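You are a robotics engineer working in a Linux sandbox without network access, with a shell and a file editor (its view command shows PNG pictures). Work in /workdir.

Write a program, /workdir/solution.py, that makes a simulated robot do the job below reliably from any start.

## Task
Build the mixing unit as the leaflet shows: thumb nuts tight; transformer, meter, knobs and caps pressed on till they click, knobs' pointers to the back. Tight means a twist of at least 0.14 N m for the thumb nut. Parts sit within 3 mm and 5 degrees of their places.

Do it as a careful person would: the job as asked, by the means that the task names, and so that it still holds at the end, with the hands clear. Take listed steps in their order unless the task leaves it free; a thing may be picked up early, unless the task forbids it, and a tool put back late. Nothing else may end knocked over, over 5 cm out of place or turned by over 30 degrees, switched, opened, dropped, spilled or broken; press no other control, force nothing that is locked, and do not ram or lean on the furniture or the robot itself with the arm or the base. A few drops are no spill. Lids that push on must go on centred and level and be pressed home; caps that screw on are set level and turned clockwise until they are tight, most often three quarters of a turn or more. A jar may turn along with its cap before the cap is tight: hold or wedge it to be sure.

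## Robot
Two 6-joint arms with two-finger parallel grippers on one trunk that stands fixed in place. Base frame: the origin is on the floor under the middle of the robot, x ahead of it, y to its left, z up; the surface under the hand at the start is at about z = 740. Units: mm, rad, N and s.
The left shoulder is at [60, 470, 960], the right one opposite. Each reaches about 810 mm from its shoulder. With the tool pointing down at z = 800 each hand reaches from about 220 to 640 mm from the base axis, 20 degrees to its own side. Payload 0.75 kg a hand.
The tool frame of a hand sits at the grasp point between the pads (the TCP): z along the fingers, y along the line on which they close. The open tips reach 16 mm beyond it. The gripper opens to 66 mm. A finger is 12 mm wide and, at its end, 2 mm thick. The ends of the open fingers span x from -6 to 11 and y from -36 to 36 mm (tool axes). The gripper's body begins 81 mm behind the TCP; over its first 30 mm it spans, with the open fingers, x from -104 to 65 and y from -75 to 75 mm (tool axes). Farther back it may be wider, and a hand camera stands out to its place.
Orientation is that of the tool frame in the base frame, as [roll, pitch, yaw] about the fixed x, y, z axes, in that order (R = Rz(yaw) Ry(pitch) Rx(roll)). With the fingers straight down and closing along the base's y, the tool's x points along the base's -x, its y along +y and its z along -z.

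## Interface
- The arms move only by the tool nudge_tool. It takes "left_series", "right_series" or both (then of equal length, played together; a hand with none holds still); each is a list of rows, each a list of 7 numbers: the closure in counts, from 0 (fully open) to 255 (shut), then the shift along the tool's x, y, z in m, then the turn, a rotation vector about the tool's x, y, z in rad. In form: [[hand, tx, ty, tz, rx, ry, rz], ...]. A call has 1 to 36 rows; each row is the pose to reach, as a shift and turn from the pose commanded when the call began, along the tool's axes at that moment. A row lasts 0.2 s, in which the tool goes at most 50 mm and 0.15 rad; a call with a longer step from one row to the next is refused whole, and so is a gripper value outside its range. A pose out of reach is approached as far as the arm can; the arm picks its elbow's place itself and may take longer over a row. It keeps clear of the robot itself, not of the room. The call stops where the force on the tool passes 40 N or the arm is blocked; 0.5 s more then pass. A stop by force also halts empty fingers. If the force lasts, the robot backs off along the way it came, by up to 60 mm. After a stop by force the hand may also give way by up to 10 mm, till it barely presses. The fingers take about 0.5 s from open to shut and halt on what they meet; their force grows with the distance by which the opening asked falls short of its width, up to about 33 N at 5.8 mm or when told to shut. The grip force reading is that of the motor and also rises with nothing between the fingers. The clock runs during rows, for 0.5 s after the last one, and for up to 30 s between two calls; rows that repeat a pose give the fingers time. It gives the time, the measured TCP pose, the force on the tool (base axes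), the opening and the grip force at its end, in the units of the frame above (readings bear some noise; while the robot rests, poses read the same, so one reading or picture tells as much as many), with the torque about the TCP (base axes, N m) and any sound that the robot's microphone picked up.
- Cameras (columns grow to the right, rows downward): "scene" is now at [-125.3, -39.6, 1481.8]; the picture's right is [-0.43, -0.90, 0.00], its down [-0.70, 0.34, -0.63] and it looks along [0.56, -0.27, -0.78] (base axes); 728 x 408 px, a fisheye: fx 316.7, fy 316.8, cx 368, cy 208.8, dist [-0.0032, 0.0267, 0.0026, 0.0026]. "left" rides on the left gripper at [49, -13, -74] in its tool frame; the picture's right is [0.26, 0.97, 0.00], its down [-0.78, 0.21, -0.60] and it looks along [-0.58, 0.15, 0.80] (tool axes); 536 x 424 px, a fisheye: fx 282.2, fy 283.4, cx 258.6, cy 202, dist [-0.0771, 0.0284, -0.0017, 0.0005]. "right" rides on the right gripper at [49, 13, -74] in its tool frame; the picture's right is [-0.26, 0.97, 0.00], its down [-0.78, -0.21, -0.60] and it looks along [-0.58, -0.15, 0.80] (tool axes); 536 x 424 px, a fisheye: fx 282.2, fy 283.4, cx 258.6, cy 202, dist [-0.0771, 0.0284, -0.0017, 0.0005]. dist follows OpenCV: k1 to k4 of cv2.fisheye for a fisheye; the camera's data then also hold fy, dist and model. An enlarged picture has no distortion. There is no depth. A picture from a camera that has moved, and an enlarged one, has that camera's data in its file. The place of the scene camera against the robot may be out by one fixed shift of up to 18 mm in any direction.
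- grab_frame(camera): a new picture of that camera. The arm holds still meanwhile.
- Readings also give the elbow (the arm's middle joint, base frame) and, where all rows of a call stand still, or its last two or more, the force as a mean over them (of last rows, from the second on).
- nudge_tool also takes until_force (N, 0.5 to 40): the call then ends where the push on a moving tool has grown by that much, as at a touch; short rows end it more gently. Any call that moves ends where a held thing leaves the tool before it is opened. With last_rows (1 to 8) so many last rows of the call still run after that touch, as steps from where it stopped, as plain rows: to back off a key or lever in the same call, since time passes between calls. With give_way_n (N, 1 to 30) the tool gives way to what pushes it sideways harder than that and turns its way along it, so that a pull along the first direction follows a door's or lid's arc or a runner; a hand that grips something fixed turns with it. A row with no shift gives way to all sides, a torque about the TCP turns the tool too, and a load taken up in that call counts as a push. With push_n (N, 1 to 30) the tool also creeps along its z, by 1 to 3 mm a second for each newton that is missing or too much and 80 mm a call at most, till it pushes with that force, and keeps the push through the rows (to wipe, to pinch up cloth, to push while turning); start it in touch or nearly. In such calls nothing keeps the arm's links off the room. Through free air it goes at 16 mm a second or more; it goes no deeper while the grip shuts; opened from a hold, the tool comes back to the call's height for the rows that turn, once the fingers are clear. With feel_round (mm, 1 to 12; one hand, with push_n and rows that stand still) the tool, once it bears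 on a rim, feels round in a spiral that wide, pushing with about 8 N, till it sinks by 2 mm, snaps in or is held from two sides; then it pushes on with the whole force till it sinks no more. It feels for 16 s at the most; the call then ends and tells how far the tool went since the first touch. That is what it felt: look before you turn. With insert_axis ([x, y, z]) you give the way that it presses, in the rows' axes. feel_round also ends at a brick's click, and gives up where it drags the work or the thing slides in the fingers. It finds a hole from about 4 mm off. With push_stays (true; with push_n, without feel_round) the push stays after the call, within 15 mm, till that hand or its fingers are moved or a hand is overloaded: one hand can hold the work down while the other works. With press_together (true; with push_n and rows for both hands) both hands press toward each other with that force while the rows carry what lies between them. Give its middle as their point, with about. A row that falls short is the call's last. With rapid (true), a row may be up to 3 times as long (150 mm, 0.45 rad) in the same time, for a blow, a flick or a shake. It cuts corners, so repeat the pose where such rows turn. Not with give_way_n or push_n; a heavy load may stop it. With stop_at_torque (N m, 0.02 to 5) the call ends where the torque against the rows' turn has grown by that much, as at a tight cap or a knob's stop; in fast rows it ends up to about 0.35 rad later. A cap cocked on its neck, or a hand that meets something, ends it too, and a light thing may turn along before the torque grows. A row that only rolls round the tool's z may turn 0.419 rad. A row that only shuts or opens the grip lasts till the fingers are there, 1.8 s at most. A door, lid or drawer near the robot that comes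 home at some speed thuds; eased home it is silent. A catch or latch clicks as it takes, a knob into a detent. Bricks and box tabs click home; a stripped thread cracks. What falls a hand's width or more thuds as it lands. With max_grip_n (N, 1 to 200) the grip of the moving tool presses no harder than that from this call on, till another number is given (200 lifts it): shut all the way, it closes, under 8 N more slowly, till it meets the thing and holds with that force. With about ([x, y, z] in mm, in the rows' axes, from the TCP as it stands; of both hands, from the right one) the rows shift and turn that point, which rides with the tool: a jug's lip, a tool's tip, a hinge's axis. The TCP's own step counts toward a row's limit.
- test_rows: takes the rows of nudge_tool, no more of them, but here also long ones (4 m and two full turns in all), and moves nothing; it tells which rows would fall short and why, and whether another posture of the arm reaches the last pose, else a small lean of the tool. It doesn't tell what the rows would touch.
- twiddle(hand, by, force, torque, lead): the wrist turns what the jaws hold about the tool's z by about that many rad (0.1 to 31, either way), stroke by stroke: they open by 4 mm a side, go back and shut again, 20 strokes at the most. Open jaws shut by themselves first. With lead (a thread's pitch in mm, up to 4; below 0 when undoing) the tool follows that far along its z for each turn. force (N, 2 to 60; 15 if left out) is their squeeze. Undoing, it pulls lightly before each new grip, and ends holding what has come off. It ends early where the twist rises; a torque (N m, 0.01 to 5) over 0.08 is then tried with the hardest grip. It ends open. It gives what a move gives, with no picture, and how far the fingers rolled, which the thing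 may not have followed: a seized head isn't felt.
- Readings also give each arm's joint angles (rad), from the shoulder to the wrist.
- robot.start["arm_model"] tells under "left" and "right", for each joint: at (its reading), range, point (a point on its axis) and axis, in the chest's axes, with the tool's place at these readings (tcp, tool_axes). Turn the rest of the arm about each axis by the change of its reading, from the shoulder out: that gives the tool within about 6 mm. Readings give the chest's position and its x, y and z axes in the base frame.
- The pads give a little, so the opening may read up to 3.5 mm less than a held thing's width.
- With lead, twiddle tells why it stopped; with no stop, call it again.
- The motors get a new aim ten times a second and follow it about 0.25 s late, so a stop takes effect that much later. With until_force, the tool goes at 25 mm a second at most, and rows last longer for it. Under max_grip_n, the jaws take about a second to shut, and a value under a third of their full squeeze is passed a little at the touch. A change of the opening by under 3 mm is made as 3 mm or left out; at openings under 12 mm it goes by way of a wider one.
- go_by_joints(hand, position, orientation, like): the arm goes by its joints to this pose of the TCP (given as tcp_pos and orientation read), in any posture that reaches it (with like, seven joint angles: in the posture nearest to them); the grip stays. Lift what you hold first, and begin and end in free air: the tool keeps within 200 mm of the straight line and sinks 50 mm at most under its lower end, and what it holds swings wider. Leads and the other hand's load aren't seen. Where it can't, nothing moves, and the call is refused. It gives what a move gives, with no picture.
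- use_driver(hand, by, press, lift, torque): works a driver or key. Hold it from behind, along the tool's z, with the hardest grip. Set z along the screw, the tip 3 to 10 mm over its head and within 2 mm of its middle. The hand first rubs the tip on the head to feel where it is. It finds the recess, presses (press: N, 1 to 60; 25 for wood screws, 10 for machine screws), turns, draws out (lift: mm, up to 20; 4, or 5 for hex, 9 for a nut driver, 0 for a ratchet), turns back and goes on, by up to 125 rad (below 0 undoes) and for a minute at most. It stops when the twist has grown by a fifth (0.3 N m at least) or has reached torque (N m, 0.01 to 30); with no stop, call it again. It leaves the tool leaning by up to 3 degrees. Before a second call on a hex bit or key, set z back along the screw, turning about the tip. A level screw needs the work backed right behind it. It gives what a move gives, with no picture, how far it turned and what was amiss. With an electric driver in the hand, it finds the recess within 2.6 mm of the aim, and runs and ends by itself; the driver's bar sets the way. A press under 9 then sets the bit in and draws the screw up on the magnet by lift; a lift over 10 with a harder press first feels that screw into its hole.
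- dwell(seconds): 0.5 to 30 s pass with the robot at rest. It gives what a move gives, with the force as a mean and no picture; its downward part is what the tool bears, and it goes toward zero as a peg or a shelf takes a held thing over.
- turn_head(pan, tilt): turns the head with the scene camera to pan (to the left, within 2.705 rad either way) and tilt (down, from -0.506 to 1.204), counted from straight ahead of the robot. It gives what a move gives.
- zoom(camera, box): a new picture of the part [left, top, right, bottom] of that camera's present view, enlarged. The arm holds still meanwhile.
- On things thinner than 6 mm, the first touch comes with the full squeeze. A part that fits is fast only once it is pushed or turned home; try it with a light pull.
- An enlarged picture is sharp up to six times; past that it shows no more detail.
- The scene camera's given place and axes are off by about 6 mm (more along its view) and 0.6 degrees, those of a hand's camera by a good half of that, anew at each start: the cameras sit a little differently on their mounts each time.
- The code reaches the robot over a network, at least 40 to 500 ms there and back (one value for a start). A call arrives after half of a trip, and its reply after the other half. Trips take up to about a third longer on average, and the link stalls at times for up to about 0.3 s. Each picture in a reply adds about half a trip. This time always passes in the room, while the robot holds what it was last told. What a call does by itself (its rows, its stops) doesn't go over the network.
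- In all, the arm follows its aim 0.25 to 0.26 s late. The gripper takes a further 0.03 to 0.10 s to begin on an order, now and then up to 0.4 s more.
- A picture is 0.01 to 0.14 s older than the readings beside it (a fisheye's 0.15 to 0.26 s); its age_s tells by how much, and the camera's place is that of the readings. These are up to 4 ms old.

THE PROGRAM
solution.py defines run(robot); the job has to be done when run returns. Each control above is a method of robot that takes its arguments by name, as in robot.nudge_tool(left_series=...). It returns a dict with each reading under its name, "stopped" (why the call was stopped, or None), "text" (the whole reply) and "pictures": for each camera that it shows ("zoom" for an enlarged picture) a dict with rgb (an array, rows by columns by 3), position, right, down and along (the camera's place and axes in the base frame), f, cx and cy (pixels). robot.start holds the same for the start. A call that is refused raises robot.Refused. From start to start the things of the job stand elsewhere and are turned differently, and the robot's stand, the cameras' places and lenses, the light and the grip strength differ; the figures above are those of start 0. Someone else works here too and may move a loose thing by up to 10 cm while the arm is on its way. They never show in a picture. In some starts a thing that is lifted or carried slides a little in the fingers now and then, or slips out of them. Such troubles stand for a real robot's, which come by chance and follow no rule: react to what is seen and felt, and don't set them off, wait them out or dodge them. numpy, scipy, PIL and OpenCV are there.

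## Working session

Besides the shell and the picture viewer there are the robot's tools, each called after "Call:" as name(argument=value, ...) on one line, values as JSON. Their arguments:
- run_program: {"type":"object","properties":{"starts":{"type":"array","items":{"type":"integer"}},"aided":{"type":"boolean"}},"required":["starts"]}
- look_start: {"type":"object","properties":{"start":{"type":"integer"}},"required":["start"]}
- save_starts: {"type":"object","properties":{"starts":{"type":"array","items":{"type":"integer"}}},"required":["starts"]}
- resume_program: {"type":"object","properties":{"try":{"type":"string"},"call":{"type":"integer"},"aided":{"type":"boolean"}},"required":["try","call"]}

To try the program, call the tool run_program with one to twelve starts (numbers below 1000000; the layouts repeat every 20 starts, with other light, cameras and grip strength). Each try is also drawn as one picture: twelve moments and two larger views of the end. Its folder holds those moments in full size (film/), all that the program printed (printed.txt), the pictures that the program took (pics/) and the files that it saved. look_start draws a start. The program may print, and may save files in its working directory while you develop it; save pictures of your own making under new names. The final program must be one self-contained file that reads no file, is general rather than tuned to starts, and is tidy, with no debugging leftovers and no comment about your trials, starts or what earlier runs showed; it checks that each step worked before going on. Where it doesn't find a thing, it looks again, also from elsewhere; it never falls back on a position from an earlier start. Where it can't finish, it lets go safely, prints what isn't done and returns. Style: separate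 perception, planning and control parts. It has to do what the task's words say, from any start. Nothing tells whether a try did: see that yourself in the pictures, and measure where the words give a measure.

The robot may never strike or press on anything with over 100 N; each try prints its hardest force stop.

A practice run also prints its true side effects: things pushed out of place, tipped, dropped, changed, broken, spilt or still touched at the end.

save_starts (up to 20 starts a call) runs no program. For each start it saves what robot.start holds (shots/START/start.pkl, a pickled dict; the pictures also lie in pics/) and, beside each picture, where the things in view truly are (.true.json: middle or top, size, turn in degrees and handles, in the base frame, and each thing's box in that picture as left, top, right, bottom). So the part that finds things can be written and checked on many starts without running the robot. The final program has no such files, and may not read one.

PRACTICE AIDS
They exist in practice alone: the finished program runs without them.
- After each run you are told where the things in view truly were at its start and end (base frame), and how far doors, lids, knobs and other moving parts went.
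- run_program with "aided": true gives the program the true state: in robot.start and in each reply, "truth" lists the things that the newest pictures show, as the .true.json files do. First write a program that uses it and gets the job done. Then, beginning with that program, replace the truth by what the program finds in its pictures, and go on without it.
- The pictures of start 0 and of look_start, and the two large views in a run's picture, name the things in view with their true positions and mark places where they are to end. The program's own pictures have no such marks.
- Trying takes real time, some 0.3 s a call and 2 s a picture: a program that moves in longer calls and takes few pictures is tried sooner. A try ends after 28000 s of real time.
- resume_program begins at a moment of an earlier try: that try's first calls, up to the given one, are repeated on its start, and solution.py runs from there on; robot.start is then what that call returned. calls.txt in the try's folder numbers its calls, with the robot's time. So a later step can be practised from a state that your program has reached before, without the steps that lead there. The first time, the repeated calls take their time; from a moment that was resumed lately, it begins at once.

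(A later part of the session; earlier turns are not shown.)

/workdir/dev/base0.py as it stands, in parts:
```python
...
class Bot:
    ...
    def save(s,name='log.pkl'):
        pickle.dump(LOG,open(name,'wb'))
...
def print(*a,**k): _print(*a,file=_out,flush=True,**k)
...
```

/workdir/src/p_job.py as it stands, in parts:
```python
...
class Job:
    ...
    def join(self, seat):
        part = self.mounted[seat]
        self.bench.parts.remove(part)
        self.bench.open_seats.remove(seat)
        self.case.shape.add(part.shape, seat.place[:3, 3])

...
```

```bash
cd /workdir && python3 - <<'E'
from PIL import Image, ImageDraw
W=Image.new('RGB',(1600,1200))
for i,s in enumerate(range(500,510)):
    im=Image.open(f'runs/059_start{s}/film.png').convert('RGB').crop((0,600,640,1000))
    import glob
    f=sorted(glob.glob(f'runs/059_start{s}/film/11_*'))[0]
    im=Image.open(f).convert('RGB')
    c=im.crop((170,100,430,295)).resize((400,300),Image.LANCZOS)
    ImageDraw.Draw(c).text((4,4),str(s),fill=(255,255,0))
    W.paste(c,((i%4)*400,(i//4)*300))
W.crop((0,0,1600,900)).save('/tmp/r99.png')
E
```

```text
(no output)
```

View /tmp/r99.png

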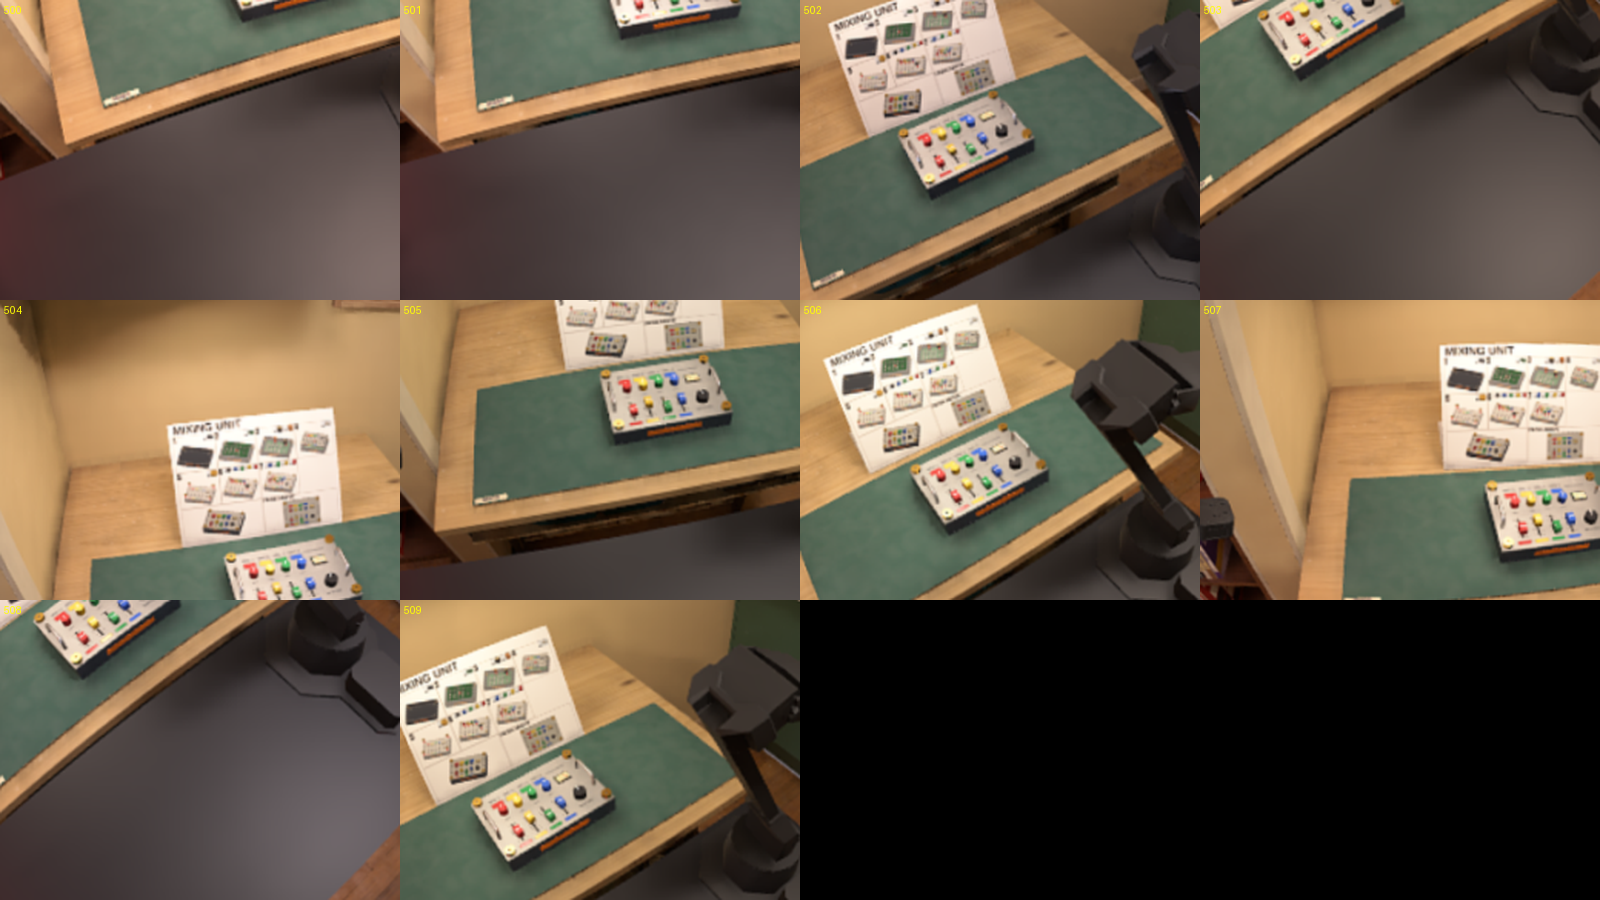

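```bash
cd /workdir && python3 - <<'E'
from PIL import Image, ImageDraw
import glob,os
starts=[502,504,505,506,509]
W=Image.new('RGB',(1608,424*3+0))
tiles=[]
for s in starts:
    fs=sorted(glob.glob(f'runs/059_start{s}/pics/*_right.png'),key=lambda f:int(os.path.basename(f).split('_')[0]))
    for f in fs[-4:]:
        im=Image.open(f).convert('RGB').resize((402,318),Image.LANCZOS)
        ImageDraw.Draw(im).text((4,4),f'{s} {os.path.basename(f)}',fill=(255,255,0))
        tiles.append(im)
W=Image.new('RGB',(1608,318*5))
for i,t in enumerate(tiles): W.paste(t,((i%4)*402,(i//4)*318))
W.save('/tmp/r100.png')
E
```

```text
(no output)
```

View /tmp/r100.png

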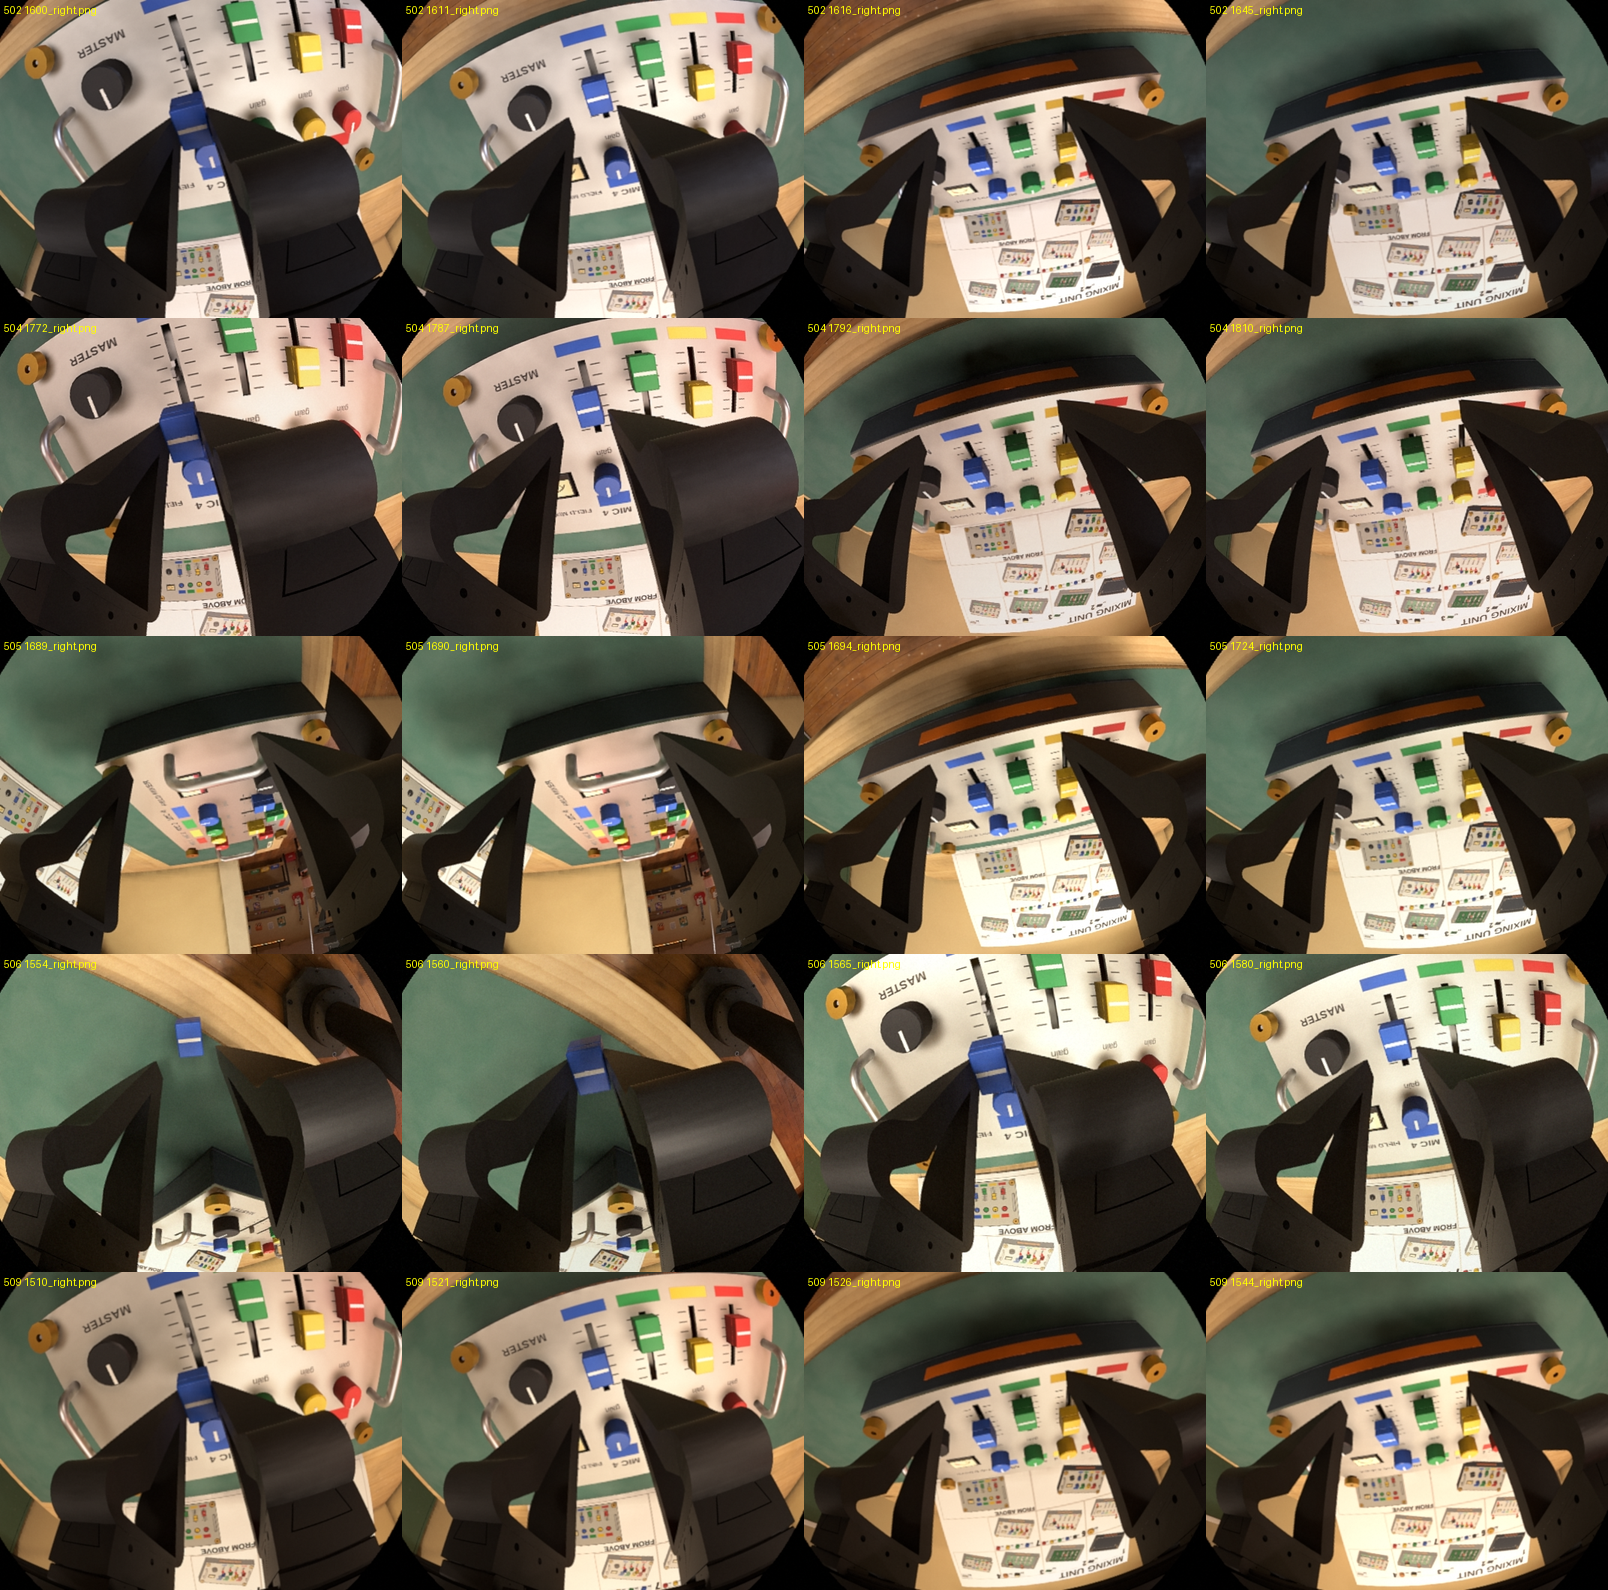

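```bash
cd /workdir && cat runs/059_start504/printed.txt; grep -n "twiddle" runs/059_start504/calls.txt | head -30; awk '{print $4}' runs/059_start504/calls.txt | sort | uniq -c; python3 - <<'E'
import glob,os
fs=sorted(glob.glob('/workdir/runs/059_start504/pics/*.png'),key=lambda f:int(os.path.basename(f).split('_')[0]))
print(' '.join(os.path.basename(f)[:-4] for f in fs if 'scene' in f))
E
```

```text
Trouble: the thumb nut has not stayed on its seat.
Trouble: the thumb nut has not stayed on its seat.
Trouble: the hand was stopped on its way.
The mixing unit is built.
      6 dwell
    139 go_by_joints
    344 grab_frame
   1051 nudge_tool
    209 zoom
000_scene 008_scene 077_scene 142_scene 413_scene 417_scene 421_scene 425_scene 435_scene 439_scene 444_scene 498_scene 596_scene 1023_scene
```

View /workdir/runs/059_start504/film.png

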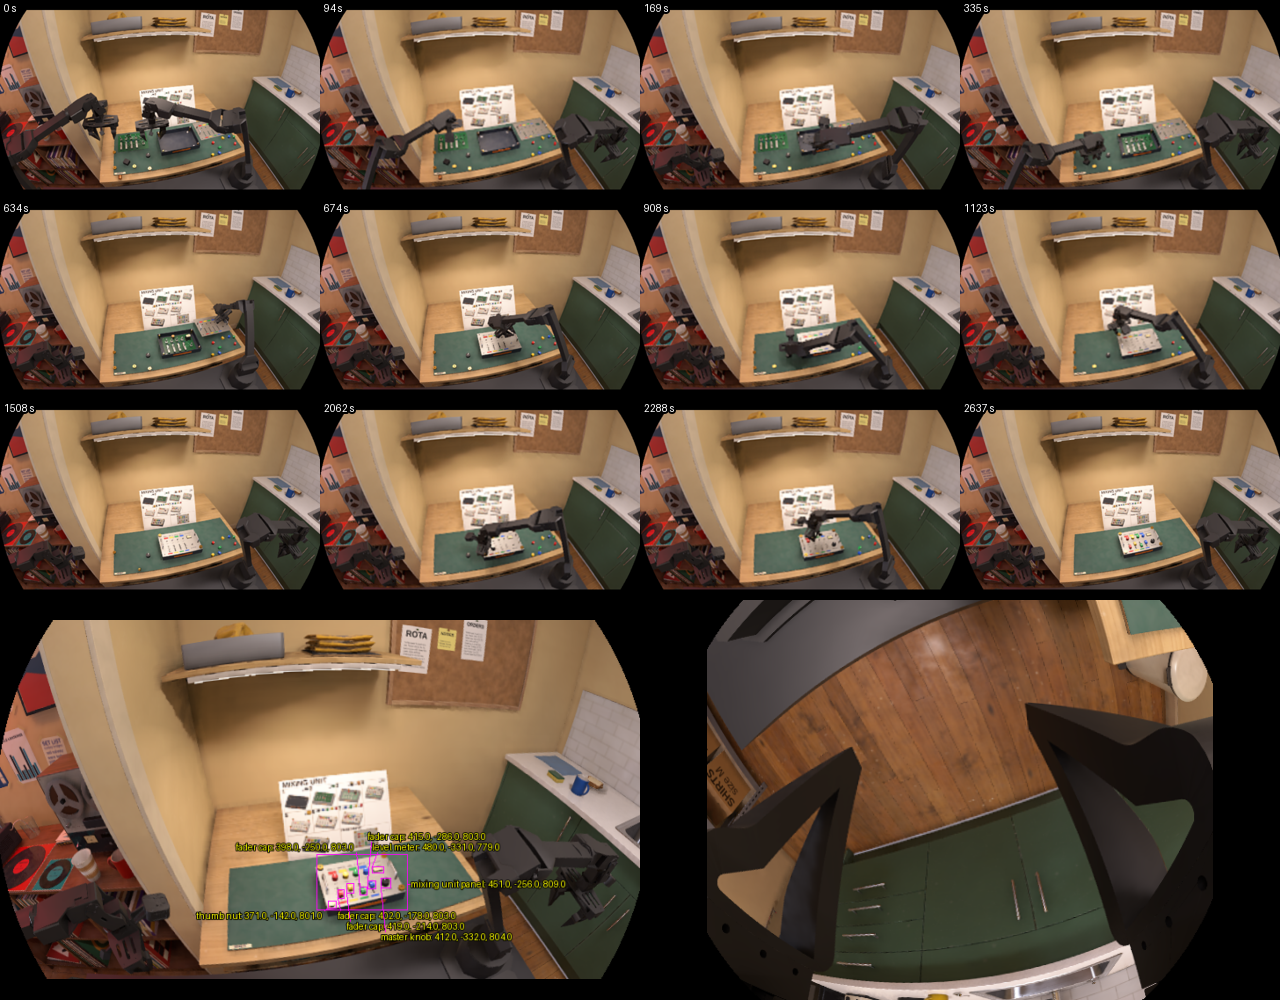

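```bash
cd /workdir && python3 - <<'E'
from PIL import Image, ImageDraw
import glob,os
fs=sorted(glob.glob('runs/059_start504/pics/*.png'),key=lambda f:int(os.path.basename(f).split('_')[0]))
n=lambda f:int(os.path.basename(f).split('_')[0])
sel=[f for f in fs if 575<=n(f)<=1130 and 'right' in f]
print(len(sel))
cols=10;w,h=160,127
W=Image.new('RGB',(cols*w,((len(sel)+cols-1)//cols)*h))
for i,f in enumerate(sel):
    im=Image.open(f).convert('RGB').crop((110,20,430,274)).resize((w,h),Image.LANCZOS)
    ImageDraw.Draw(im).text((2,2),str(n(f)),fill=(255,0,255))
    W.paste(im,((i%cols)*w,(i//cols)*h))
W.save('/tmp/r101.png');print(W.size)
E
```

```text
78
(1600, 1016)
```

View /tmp/r101.png

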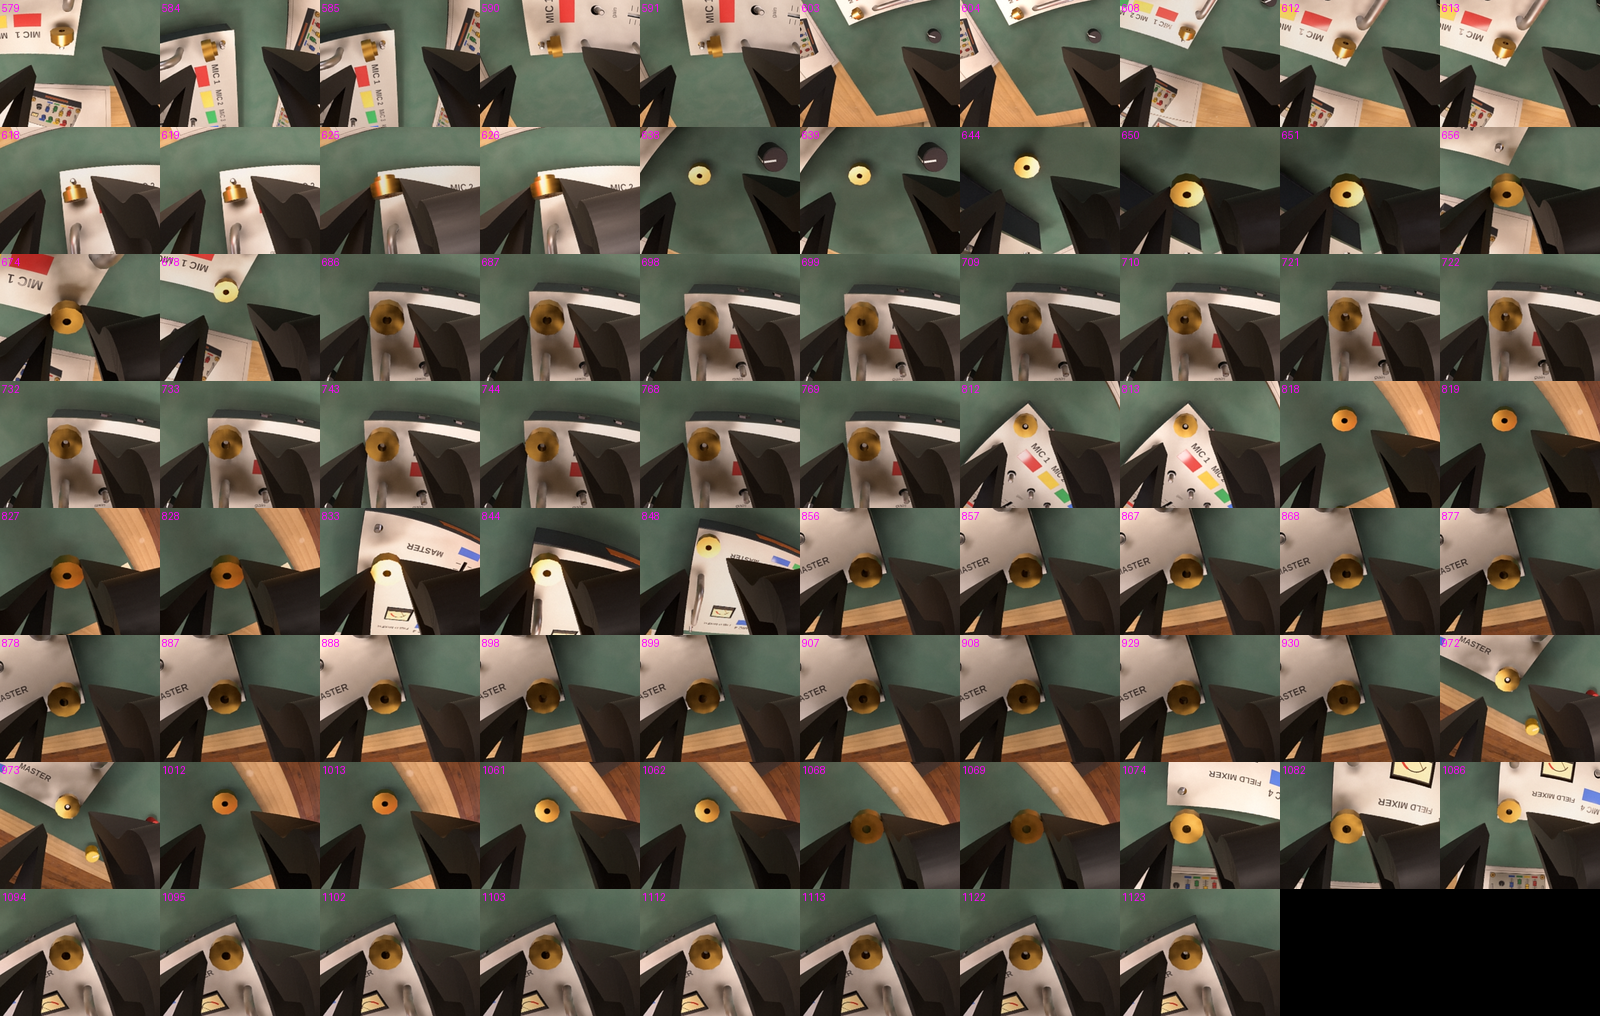

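```bash
cd /workdir && python3 - <<'E'
from PIL import Image, ImageDraw
import glob,os
fs=sorted(glob.glob('runs/059_start504/pics/*.png'),key=lambda f:int(os.path.basename(f).split('_')[0]))
n=lambda f:int(os.path.basename(f).split('_')[0])
sel=[f for f in fs if 446<=n(f)<=582 and ('right' in f or 'zoom' in f)]
print(len(sel))
cols=8;w,h=200,158
W=Image.new('RGB',(cols*w,((len(sel)+cols-1)//cols)*h))
for i,f in enumerate(sel):
    im=Image.open(f).convert('RGB')
    if 'right' in f: im=im.crop((110,20,430,274))
    im=im.resize((w,h),Image.LANCZOS)
    ImageDraw.Draw(im).text((2,2),os.path.basename(f)[:-4],fill=(255,0,255))
    W.paste(im,((i%cols)*w,(i//cols)*h))
W.save('/tmp/r102.png');print(W.size)
E
grep -n "    def " src/n_hand.py | tr '\n' ' ' | sed 's/    def //g'
```

```text
55
(1600, 1106)
15:__init__(self, bench, name): 24:park_pose(self): 27:draw_back(self): 33:park(self): 38:travel(self, goal): 46:_go(self, goal): 54:glide(self, T): 59:rise(self): 62:calibrate(self): 98:sight(self, fixture, wide=None): 113:close_up(self, point, width): 116:follow_up(self, thing): 131:has_lost_hold(self): 134:feel_hold(self): 138:check_hold(self, also=None): 171:grasp(self, thing, grip): 207:take(self, thing, grip): 218:let_go(self, wider=0.0): 230:unhook(self, panel, opening): 252:put_down(self, goal): 260:back_off(self): 277:abandon(self): 288:level_over(self, T): 293:carry_to(self, goal): 303:put_aside(self): 319:height_over(self, seat): 322:dip_into(self, seat, entry, depth, lever, clearance=4.5): 337:enter_fixture(self, place, entry, clearance): 362:enter_part(self, seat, place): 368:    beside(): 372:    aim(): 406:turn_pointer(self, seat): 417:press(self, depth): 427:come_down(self, point, opening, leans): 440:press_top(self, part, depth): 447:look_at_mounted(self, part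, seat): 462:screw_down(self, nut, free): 467:    round_nut(): 495:tighten(self, centre, room): 510:shove(self, case, goal, way, P): 
```

View /tmp/r102.png

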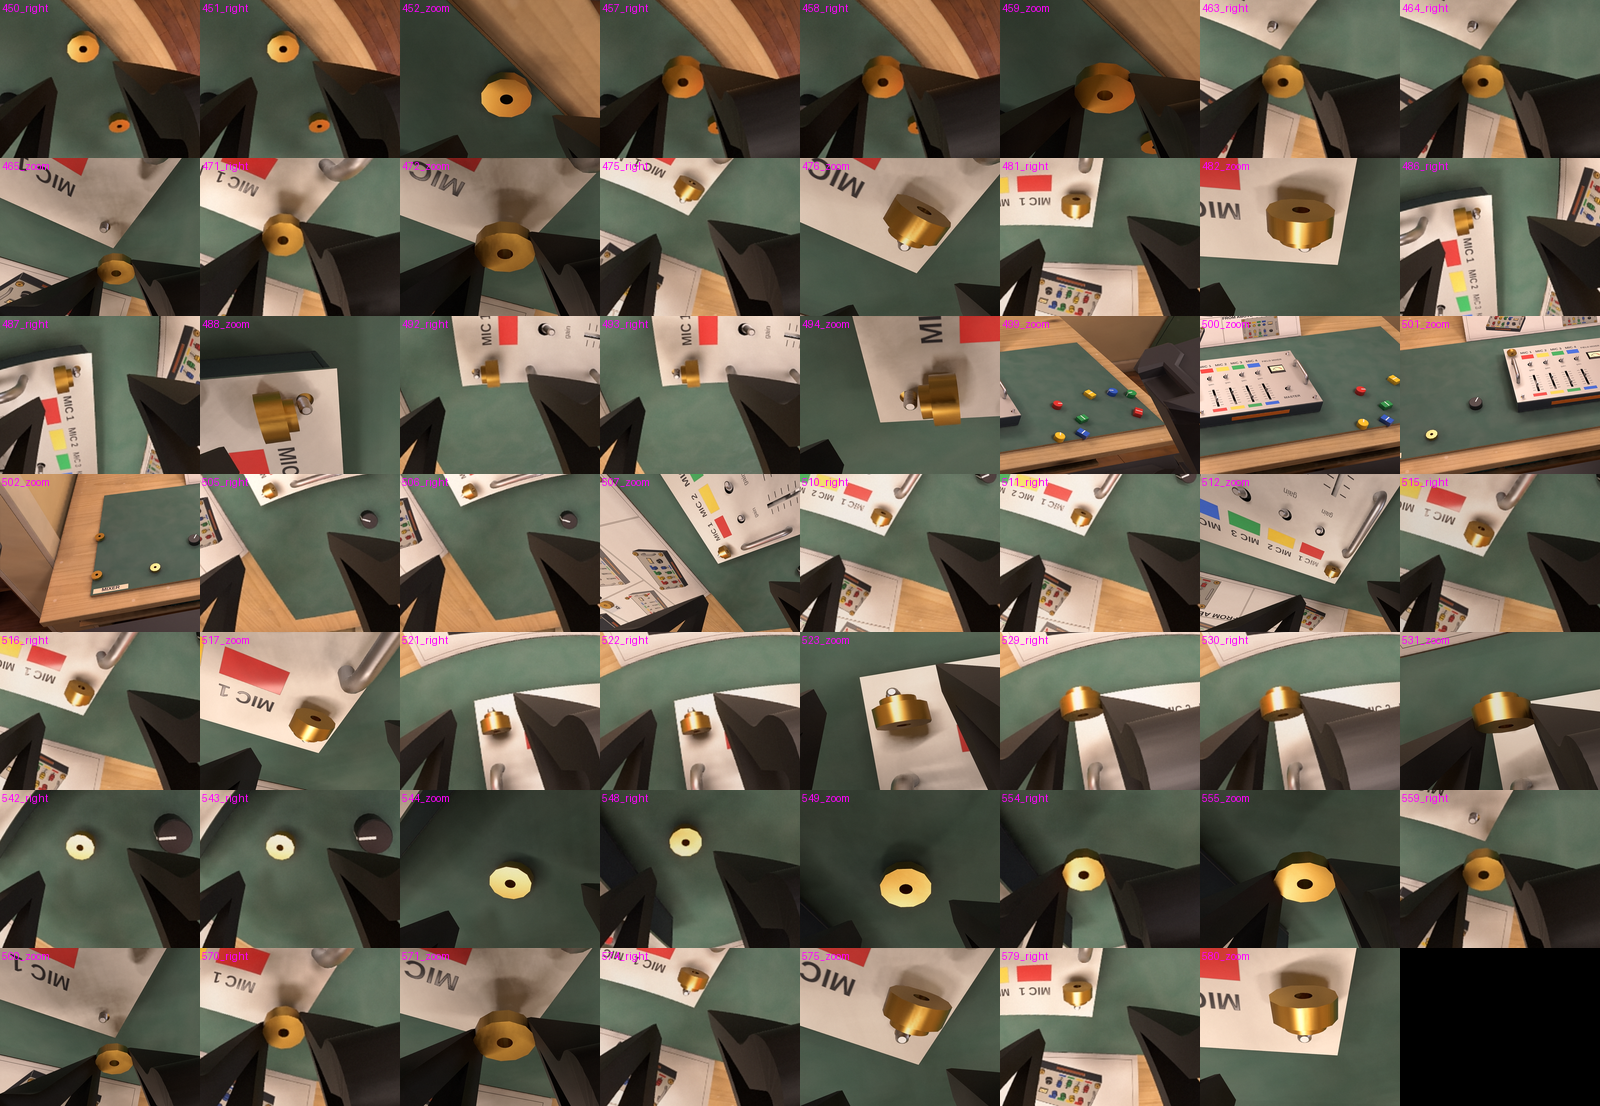

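```bash
cd /workdir && sed -n 98,170p src/n_hand.py; sed -n 218,229p src/n_hand.py; sed -n 319,426p src/n_hand.py; sed -n 447,461p src/n_hand.py
```

```text
    def sight(self, fixture, wide=None):
        """The pose of the case, the board or the panel as the hand sees it from where it is, or as a given picture shows it."""
        wide = wide or self.camera.wide()
        fits, sigma = [], ASKEW if fixture.askew else FLAT if self.held is self.bench.panel else [6, 6, 2, 0.012, 0.012, 0.04]
        for reach, rolls in ((12, (0,)), (50, (0, 0.06, -0.06, 0.13, -0.13))):
            if not fits or fits[0].score < fixture.sure:
                fits.append(locate(fixture.shape, fixture.T, [wide], sigma, reach, rolls))
        fit = max(fits, key=lambda fit: fit.score)
        log('    sight', fixture.name, [round(f.score, 2) for f in fits], fit.count, difference(fit.T, fixture.T) * SC)
        snap(wide, [(fixture.shape, fit.T)], 'sight')
        if fit.score < max(fixture.sure - 0.09, 0.6) or fit.count < 40:
            raise Trouble(f"the {fixture.name} is not where it was")
        fixture.T = fit.T if fixture.askew else laid_flat(fit.T)
        return fit.T

    def close_up(self, point, width):
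        return self.camera.enlarged(self.camera.wide(), point, width)

    def follow_up(self, thing):
        """Where a thing lies just now, as seen from over it."""
        if isinstance(thing, Fixture):
            return self.sight(thing)
        picture = self.close_up(thing.centre, 70)
        fit = track(thing.kind, thing.T, picture, [4, 4, 0.8, 0.02, 0.02, 0.2], 7)
        log('    track', round(fit.score, 2), difference(fit.T, thing.T) * SC)
        snap(picture, [(thing.shape, fit.T)], 'track')
        if fit.score < 0.55:
            self.bench.misses.append(thing.centre)
            raise Trouble(f"the {thing.name} is not where it was")
        thing.T = nearest_turn(thing.period, fit.T, thing.T)
        return thing.T

    @property
    def has_lost_hold(self):
        return self.held is not None and self.arm.opening < self.grip.width - 4.5

    def feel_hold(self):
        if self.has_lost_hold:
            raise Trouble(f"the {self.held.name} has slipped out of the grip")

    def check_hold(self, also=None):
        """Measures how the held thing lies in the hand; gives a wide picture and a close one that also shows a point.

        The fingers hide the panel from the hand's camera, so the head looks at that.
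        """
        self.feel_hold()
        arm, bench, held = self.arm, self.bench, self.held
        if held is bench.panel:
            arm.rest()
            wide = close = bench.head_tile(bench.head_picture(), (arm.tool @ self.hold)[:3, 3] - EZ * 25)
        else:
            wide = close = self.camera.wide()
        tool = arm.tool
        if isinstance(held, Fixture):
            picture = wide.in_frame(tool)
            fit, least = fit_held(held, self.hold, picture), held.sure - 0.15 * (held is bench.board)
        else:
            middle = apply(tool @ self.hold, held.kind.middle)
            close = self.camera.enlarged(wide, *((middle, 62) if also is None else (0.6 * middle + 0.4 * also, 85)))
            picture = close.in_frame(tool)
            fit, least = fit_gripped(held, self.hold, picture), 0.45
        log('    hold', round(fit.score, 2), difference(fit.T @ inv(self.hold) @ pose(p=PAD), pose(p=PAD)) * SC, self.arm.opening, self.arm.reading('grasp_force'))
        snap(picture, [(self.held.shape, fit.T)], 'hold')
        log(*(['      hook', round(angle_between(fit.T[:3, 2], -EZ) / DEG, 1), apply(fit.T, (0, np.sign(self.grip.G[1, 3]) * 130, 2.5)), apply(fit.T, (0, np.sign(self.grip.G[1, 3]) * 117, 32.5))] if isinstance(self.grip, Hook) else ['withheld']))
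        if fit.score < least:
            raise Trouble(f"the {held.name} is not in the hand as it should be")
        self.hold = fit.T
        for picture in (wide, close):
            picture.blockers = picture.blockers + [(held.shape, tool @ self.hold, 1.5)]
        return wide, close

    # ----- taking and leaving -----

    def let_go(self, wider=0.0):
        """Opens the fingers and rises from what they held."""
        arm, thing = self.arm, self.held
        thing.T = arm.tool @ self.hold
        self.held, opening = None, arm.opening + self.grip.gap + wider
        if isinstance(self.grip, Hook):
            self.unhook(thing, opening)
        else:
            arm.load = NO_LOAD
            arm.open_to(opening)
        self.rise()

    def height_over(self, seat):
        return (self.arm.tool @ self.hold)[2, 3] - seat[2, 3]

    def dip_into(self, seat, entry, depth, lever, clearance=4.5):
        """Sets the held thing right over a seat, which it meets entry mm higher up, and lowers it by depth from there.

        A first dip through free air shows how much of a dip the shoulder's friction withholds.
        """
        arm = self.arm
        ready = arm.before_dip(shifted(seat @ inv(self.hold), EZ * entry), clearance)
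        if gap(ready, arm.tool)[0] > 4:
            self.glide(ready)
        arm.settle(ready, self.hold[:3, 3], lever, within=0.35 + lever / 1000, for_dip=True)
        arm.dip(self.height_over(seat) - entry - 1.2)
        withheld = np.clip(self.height_over(seat) - entry - 1.2, 0, 3)
        log('      withheld', round(self.height_over(seat) - entry - 1.2, 2), difference(arm.tool @ self.hold, seat)[:2])
        arm.dip(self.height_over(seat) - entry + depth + withheld)

    def enter_fixture(self, place, entry, clearance):
        """Lowers the board or the panel into its place in the case, whose pegs or studs it meets entry mm higher up."""
        arm, case, first_hold = self.arm, self.bench.case, self.hold
        for offset in SEARCH:
            self.glide(shifted(case.T @ place @ inv(self.hold), EZ * (entry + 18)))
            seat = self.sight(case, self.check_hold()[0]) @ place
            self.dip_into(shifted(seat, (*offset, 0)), entry, 4.5, 110.0, clearance)
            self.check_hold()
            log('   dip', offset, difference(arm.tool @ self.hold, seat) * SC, arm.reading('contact_force'))
            if self.height_over(seat) > entry - 2.3:
                arm.work_down(np.zeros(3), (1.8, 1.8))
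                self.check_hold()
                log('   circled', difference(arm.tool @ self.hold, seat) * SC, arm.reading('contact_force'))
            if self.height_over(seat) < entry - 2.3:
                arm.work_down((seat - arm.tool @ self.hold)[:3, 3] * (0.5, 0.5, 1) - EZ, (2, 4))
                self.check_hold()
                log('   sunk', difference(arm.tool @ self.hold, seat) * SC, arm.reading('contact_force'))
                if apply(arm.tool @ self.hold, self.held.corners)[:, 2].max() - seat[2, 3] < 0.6 * entry:
                    return
            self.glide(shifted(arm.tool, EZ * 28))
            self.check_hold()
            if gap(self.hold, first_hold)[1] > 0.13:
                raise Trouble(f"the {self.held.name} has turned in the fingers")
        raise Trouble(f"the {self.held.name} does not go in")

    def enter_part(self, seat, place):
        """Sets the held part on its seat, in the turn that the place has, and pushes it home."""
        arm, case = self.arm, self.bench.case
        shape = seat.shape_on(case.shape)
        caught = seat.entry - ENTERED - 1 if seat.kind is NUT else 0.62 * seat.entry

        def beside():
            T = case.T @ place @ inv(self.hold)
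            return shifted(T, EZ * (seat.entry + 12) - unit(T[:3, 0] * (1, 1, 0)) * (seat.kind.size.max() / 2 + 12))

        def aim():
            self.glide(beside())
            point = apply(case.T @ place, EZ * seat.entry)
            wide, close = self.check_hold(point)
            T = self.sight(case, wide)
            fit = fit_seat(shape, T, close, point)
            log('    seat', round(fit.score, 2), fit.count, difference(fit.T, T)[:3], fit.sigma[:3])
            snap(close, [(shape, fit.T)], 'seat')
            return (fit.T if fit.score > 0.45 else T) @ place

        self.travel(shifted(beside(), EZ * 25))
        for offset in SEARCH:
            if offset == (0, 0):
                T = aim()
            clicks = arm.clicks
            self.dip_into(shifted(T, (*offset, 0)), seat.entry, 3.5, 12.0)
            log('   dip', offset, 'sunk', round(seat.entry - self.height_over(T), 2), difference(arm.tool @ self.hold, T) * SC, arm.reading('contact_force'))
            if self.height_over(T) > seat.entry - ENTERED:
                arm.work_down(-EZ * 2.5, (1.4, 1.4))
                log('   circled', round(seat.entry - self.height_over(T), 2), difference(arm.tool @ self.hold, T) * SC, arm.reading('contact_force'))
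            if self.height_over(T) < seat.entry - ENTERED:
                arm.sink(self.height_over(T) - 3 * (seat.kind is NUT))
                log('   sunk', difference(arm.tool @ self.hold, T) * SC)
                if self.height_over(T) < caught and seat.kind is not NUT:
                    if seat.kind in (KNOB, MASTER) and arm.clicks == clicks:
                        self.turn_pointer(T)
                    if arm.clicks > clicks or self.press(self.height_over(T)):
                        return
                self.check_hold()
                if self.height_over(T) < caught:
                    return
            arm.dip(self.height_over(T) - seat.entry - 3.5)
        raise Trouble(f"the {self.held.name} does not go in")

    def turn_pointer(self, seat):
        """Turns the held knob on its shaft till it points as its seat does."""
        for _ in range(3):
            self.check_hold()
            knob = self.arm.tool @ self.hold
            off = rotvec(knob @ inv(seat))[2]
            log('   pointer', round(off / DEG, 1))
            if abs(off) < 2 * DEG:
                break
            self.arm.spin(self.arm.tool, knob[:3, 3], off)

    def press(self, depth):
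        """Presses so far down, harder each time; gives whether something clicked."""
        T, clicks = shifted(self.arm.tool, -EZ * depth), self.arm.clicks
        for force in PRESSES:
            free = self.arm.press(T, force)
            log('   press', force, difference(self.arm.tool, T) * SC, self.arm.reading('contact_force'), self.arm.clicks - clicks)
            if self.arm.clicks > clicks or not free:
                break
        return self.arm.clicks > clicks

    def look_at_mounted(self, part, seat):
        """The pose of a part against the seat that it has been set on, or None if it is not to be seen there."""
        case = self.bench.case
        wide = self.camera.wide()
        T = self.sight(case, wide) @ seat.place
        close = self.camera.enlarged(wide, apply(T, part.kind.middle), 62)
        close.blockers = close.blockers + [(case.shape, T @ inv(seat.place), -0.3)]
        fits = [track(part.kind, T @ pose(p=EZ * height), close, [0.7, 0.7, 3, 0.015, 0.015, 0.1], 1.5)
                for height in np.linspace(0, seat.entry, 3)]
        fit = max(fits, key=lambda fit: fit.score)
        part.T = nearest_turn(part.kind.period, fit.T, T)
        log('   mounted', part.name, [round(f.score, 2) for f in fits], difference(part.T, T) * SC, [(t['centre'], t['foot_top_z'], t['yaw'], t['tilt']) for t in RB.lasttruth if norm(np.array(t['centre']) - part.centre) < 22 and part.kind.name in t['name']])
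        snap(close, [(part.shape, fit.T)], 'mounted')
        return inv(T) @ part.T if fit.score > 0.6 else None
```

```bash
cd /workdir && cat dev/tail.py; grep -n "NUT" src/c_things.py src/b_shape.py | cut -c1-200; sed -n 425,455p runs/059_start504/calls.txt
```

```text
# ---- dev harness ----
import pickle, time, sys, os, io, traceback
np.set_printoptions(precision=2, suppress=True, linewidth=170)
_out = open('out.txt', 'w')
T0 = time.time()
def log(*a):
    import builtins
    builtins.print(f'[{RB.n if RB else 0} {time.time()-T0:.0f}s]', *a, file=_out, flush=True)
RB = None
class Rob:
    def __init__(s, r):
        s.r = r; s.start = r.start; s.Refused = r.Refused; s.n = 0; s.truth = {}; s.note(r.start); s.shots = []
    def note(s, reply):
        s.lasttruth = reply.get('truth') or getattr(s, 'lasttruth', [])
    def __getattr__(s, k):
        f = getattr(s.r, k)
        def call(**kw):
            r = f(**kw); s.n += 1; s.note(r)
            ex = [l for l in r['text'].split('\n') if not l.startswith(('left', 'right', 'chest', 'head', 't:', 'stops so', 'every row'))]
            if ex and k not in ('grab_frame', 'zoom'): log('   >>', k, ' | '.join(ex)[:400])
            return r
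        return call
def wrapped(robot):
    global RB
    RB = Rob(robot); return RB
def truth(name): return [t for t in RB.lasttruth if t['name'] == name]
def dump(name, obj): pickle.dump(obj, open(name, 'wb'))
def plain(p): return dict(rgb=p.rgb, f=p.f[0], fy=p.f[1], cx=p.centre[0], cy=p.centre[1], dist=p.dist, model='fisheye' if p.dist is not None else None, camera=p.camera.copy())
def overlay(p, items, name):
    im = np.ascontiguousarray(p.rgb[..., ::-1]).copy()
    for k, (shape, T) in enumerate(items):
        for u in Outline(shape, T, p, 3000).pixels: cv2.circle(im, (int(u[0]*16), int(u[1]*16)), 9, [(255,0,255),(0,255,255),(255,255,0)][k%3], -1, cv2.LINE_AA, 4)
    cv2.imwrite(name, im)
def _known():
    g = globals(); d = {k: v for k, v in g.items() if isinstance(v, type) and v.__module__ == Shape.__module__ or (k.isupper() and type(v).__name__ in ('Shape', 'Kind'))}
    d['ROBOT'] = RB; return d
def checkpoint(name, obj):
    ids = {id(v): k for k, v in _known().items()}
    class P(pickle.Pickler):
        def persistent_id(s, o): return ids.get(id(o))
    with open(name + '.ck', 'wb') as f: P(f).dump((RB.n, obj))
    log('CHECKPOINT', name, 'call', RB.n)
def restore(path):
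    d = _known()
    class U(pickle.Unpickler):
        def persistent_load(s, k): return d[k]
    RB.n, obj = U(open(path, 'rb')).load(); return obj
SC = np.array([1, 1, 1, 1e3, 1e3, 1e3])
def snap(p, items, tag):
    os.makedirs('ov', exist_ok=True); overlay(p, items, f'ov/{RB.n:04d}_{tag}.jpg')
def resumed(robot, name):
    import glob
    return restore(sorted(glob.glob(f'/workdir/runs/*_start{os.getcwd().split("start")[-1]}/{name}.ck'))[-1])
_restore = restore
def restore(path):
    job = _restore(path)
    seats = BOARD_SEATS + NUT_SEATS + KNOB_SEATS + CAP_SEATS
    same = lambda s: next(o for o in seats if o.name == s.name and np.allclose(o.place, s.place))
    job.bench.open_seats = [same(s) for s in job.bench.open_seats]
    job.mounted = {same(s): p for s, p in job.mounted.items()}
    return job
def run(robot):
    robot = wrapped(robot)
    bench = Bench(robot)
    try:
        bench.survey()
    except Trouble as trouble:
        print(f"Nothing is done: {trouble}.")
        return
    carry_out(Job(bench), 0)
def carry_out(job, first):
    steps = job.steps()
    for k in range(first, len(steps)):
        log('STEP', k, steps[k][0])
        if not job.attempt(steps[k][1]):
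            print(f"Not done: {steps[k][0]} and the {len(steps) - k - 1} steps after it.")
            break
        checkpoint(f's{k}', job)
    job.leave()
    log('END', k)
Job.leave = lambda self: self.attempt(self.bench.clear_hands)
src/c_things.py:26:NUT_LEAD, NUT_FREE_RUN = 0.8 / (2 * np.pi), 31.0
src/c_things.py:210:NUT = Kind("thumb nut", (21.55, 21.55, 13), ("orange", "yellow"), 0, nut_details, low=4)
src/c_things.py:216:KINDS = (NUT, TRANSFORMER, METER, MASTER, KNOB, CAP)
src/c_things.py:237:        bearer.add(*((case_shape(0.7), (0, 0, 0)) if self.kind is NUT else (board_shape(0.7), (0, 0, BOARD_LEVEL))))
src/c_things.py:248:NUT_SEATS = [Seat(NUT, None, at, ON_PANEL, STUD_TOP) for at in STUDS]
425 696.2 s zoom
426 698.0 s nudge_tool
427 699.4 s nudge_tool
428 700.7 s nudge_tool
429 702.1 s nudge_tool
430 703.5 s nudge_tool
431 703.5 s grab_frame
432 703.6 s zoom
433 704.9 s nudge_tool
434 706.9 s nudge_tool
435 706.9 s grab_frame
436 707.1 s zoom
437 708.1 s go_by_joints
438 711.3 s nudge_tool
439 712.6 s nudge_tool
440 712.7 s grab_frame
441 712.9 s zoom
442 713.9 s go_by_joints
443 718.1 s nudge_tool
444 719.2 s nudge_tool
445 719.3 s grab_frame
446 719.4 s grab_frame
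447 719.6 s zoom
448 720.7 s go_by_joints
449 727.2 s nudge_tool
450 728.3 s nudge_tool
451 728.4 s grab_frame
452 728.5 s grab_frame
453 728.7 s zoom
454 730.5 s nudge_tool
455 731.3 s go_by_joints
```

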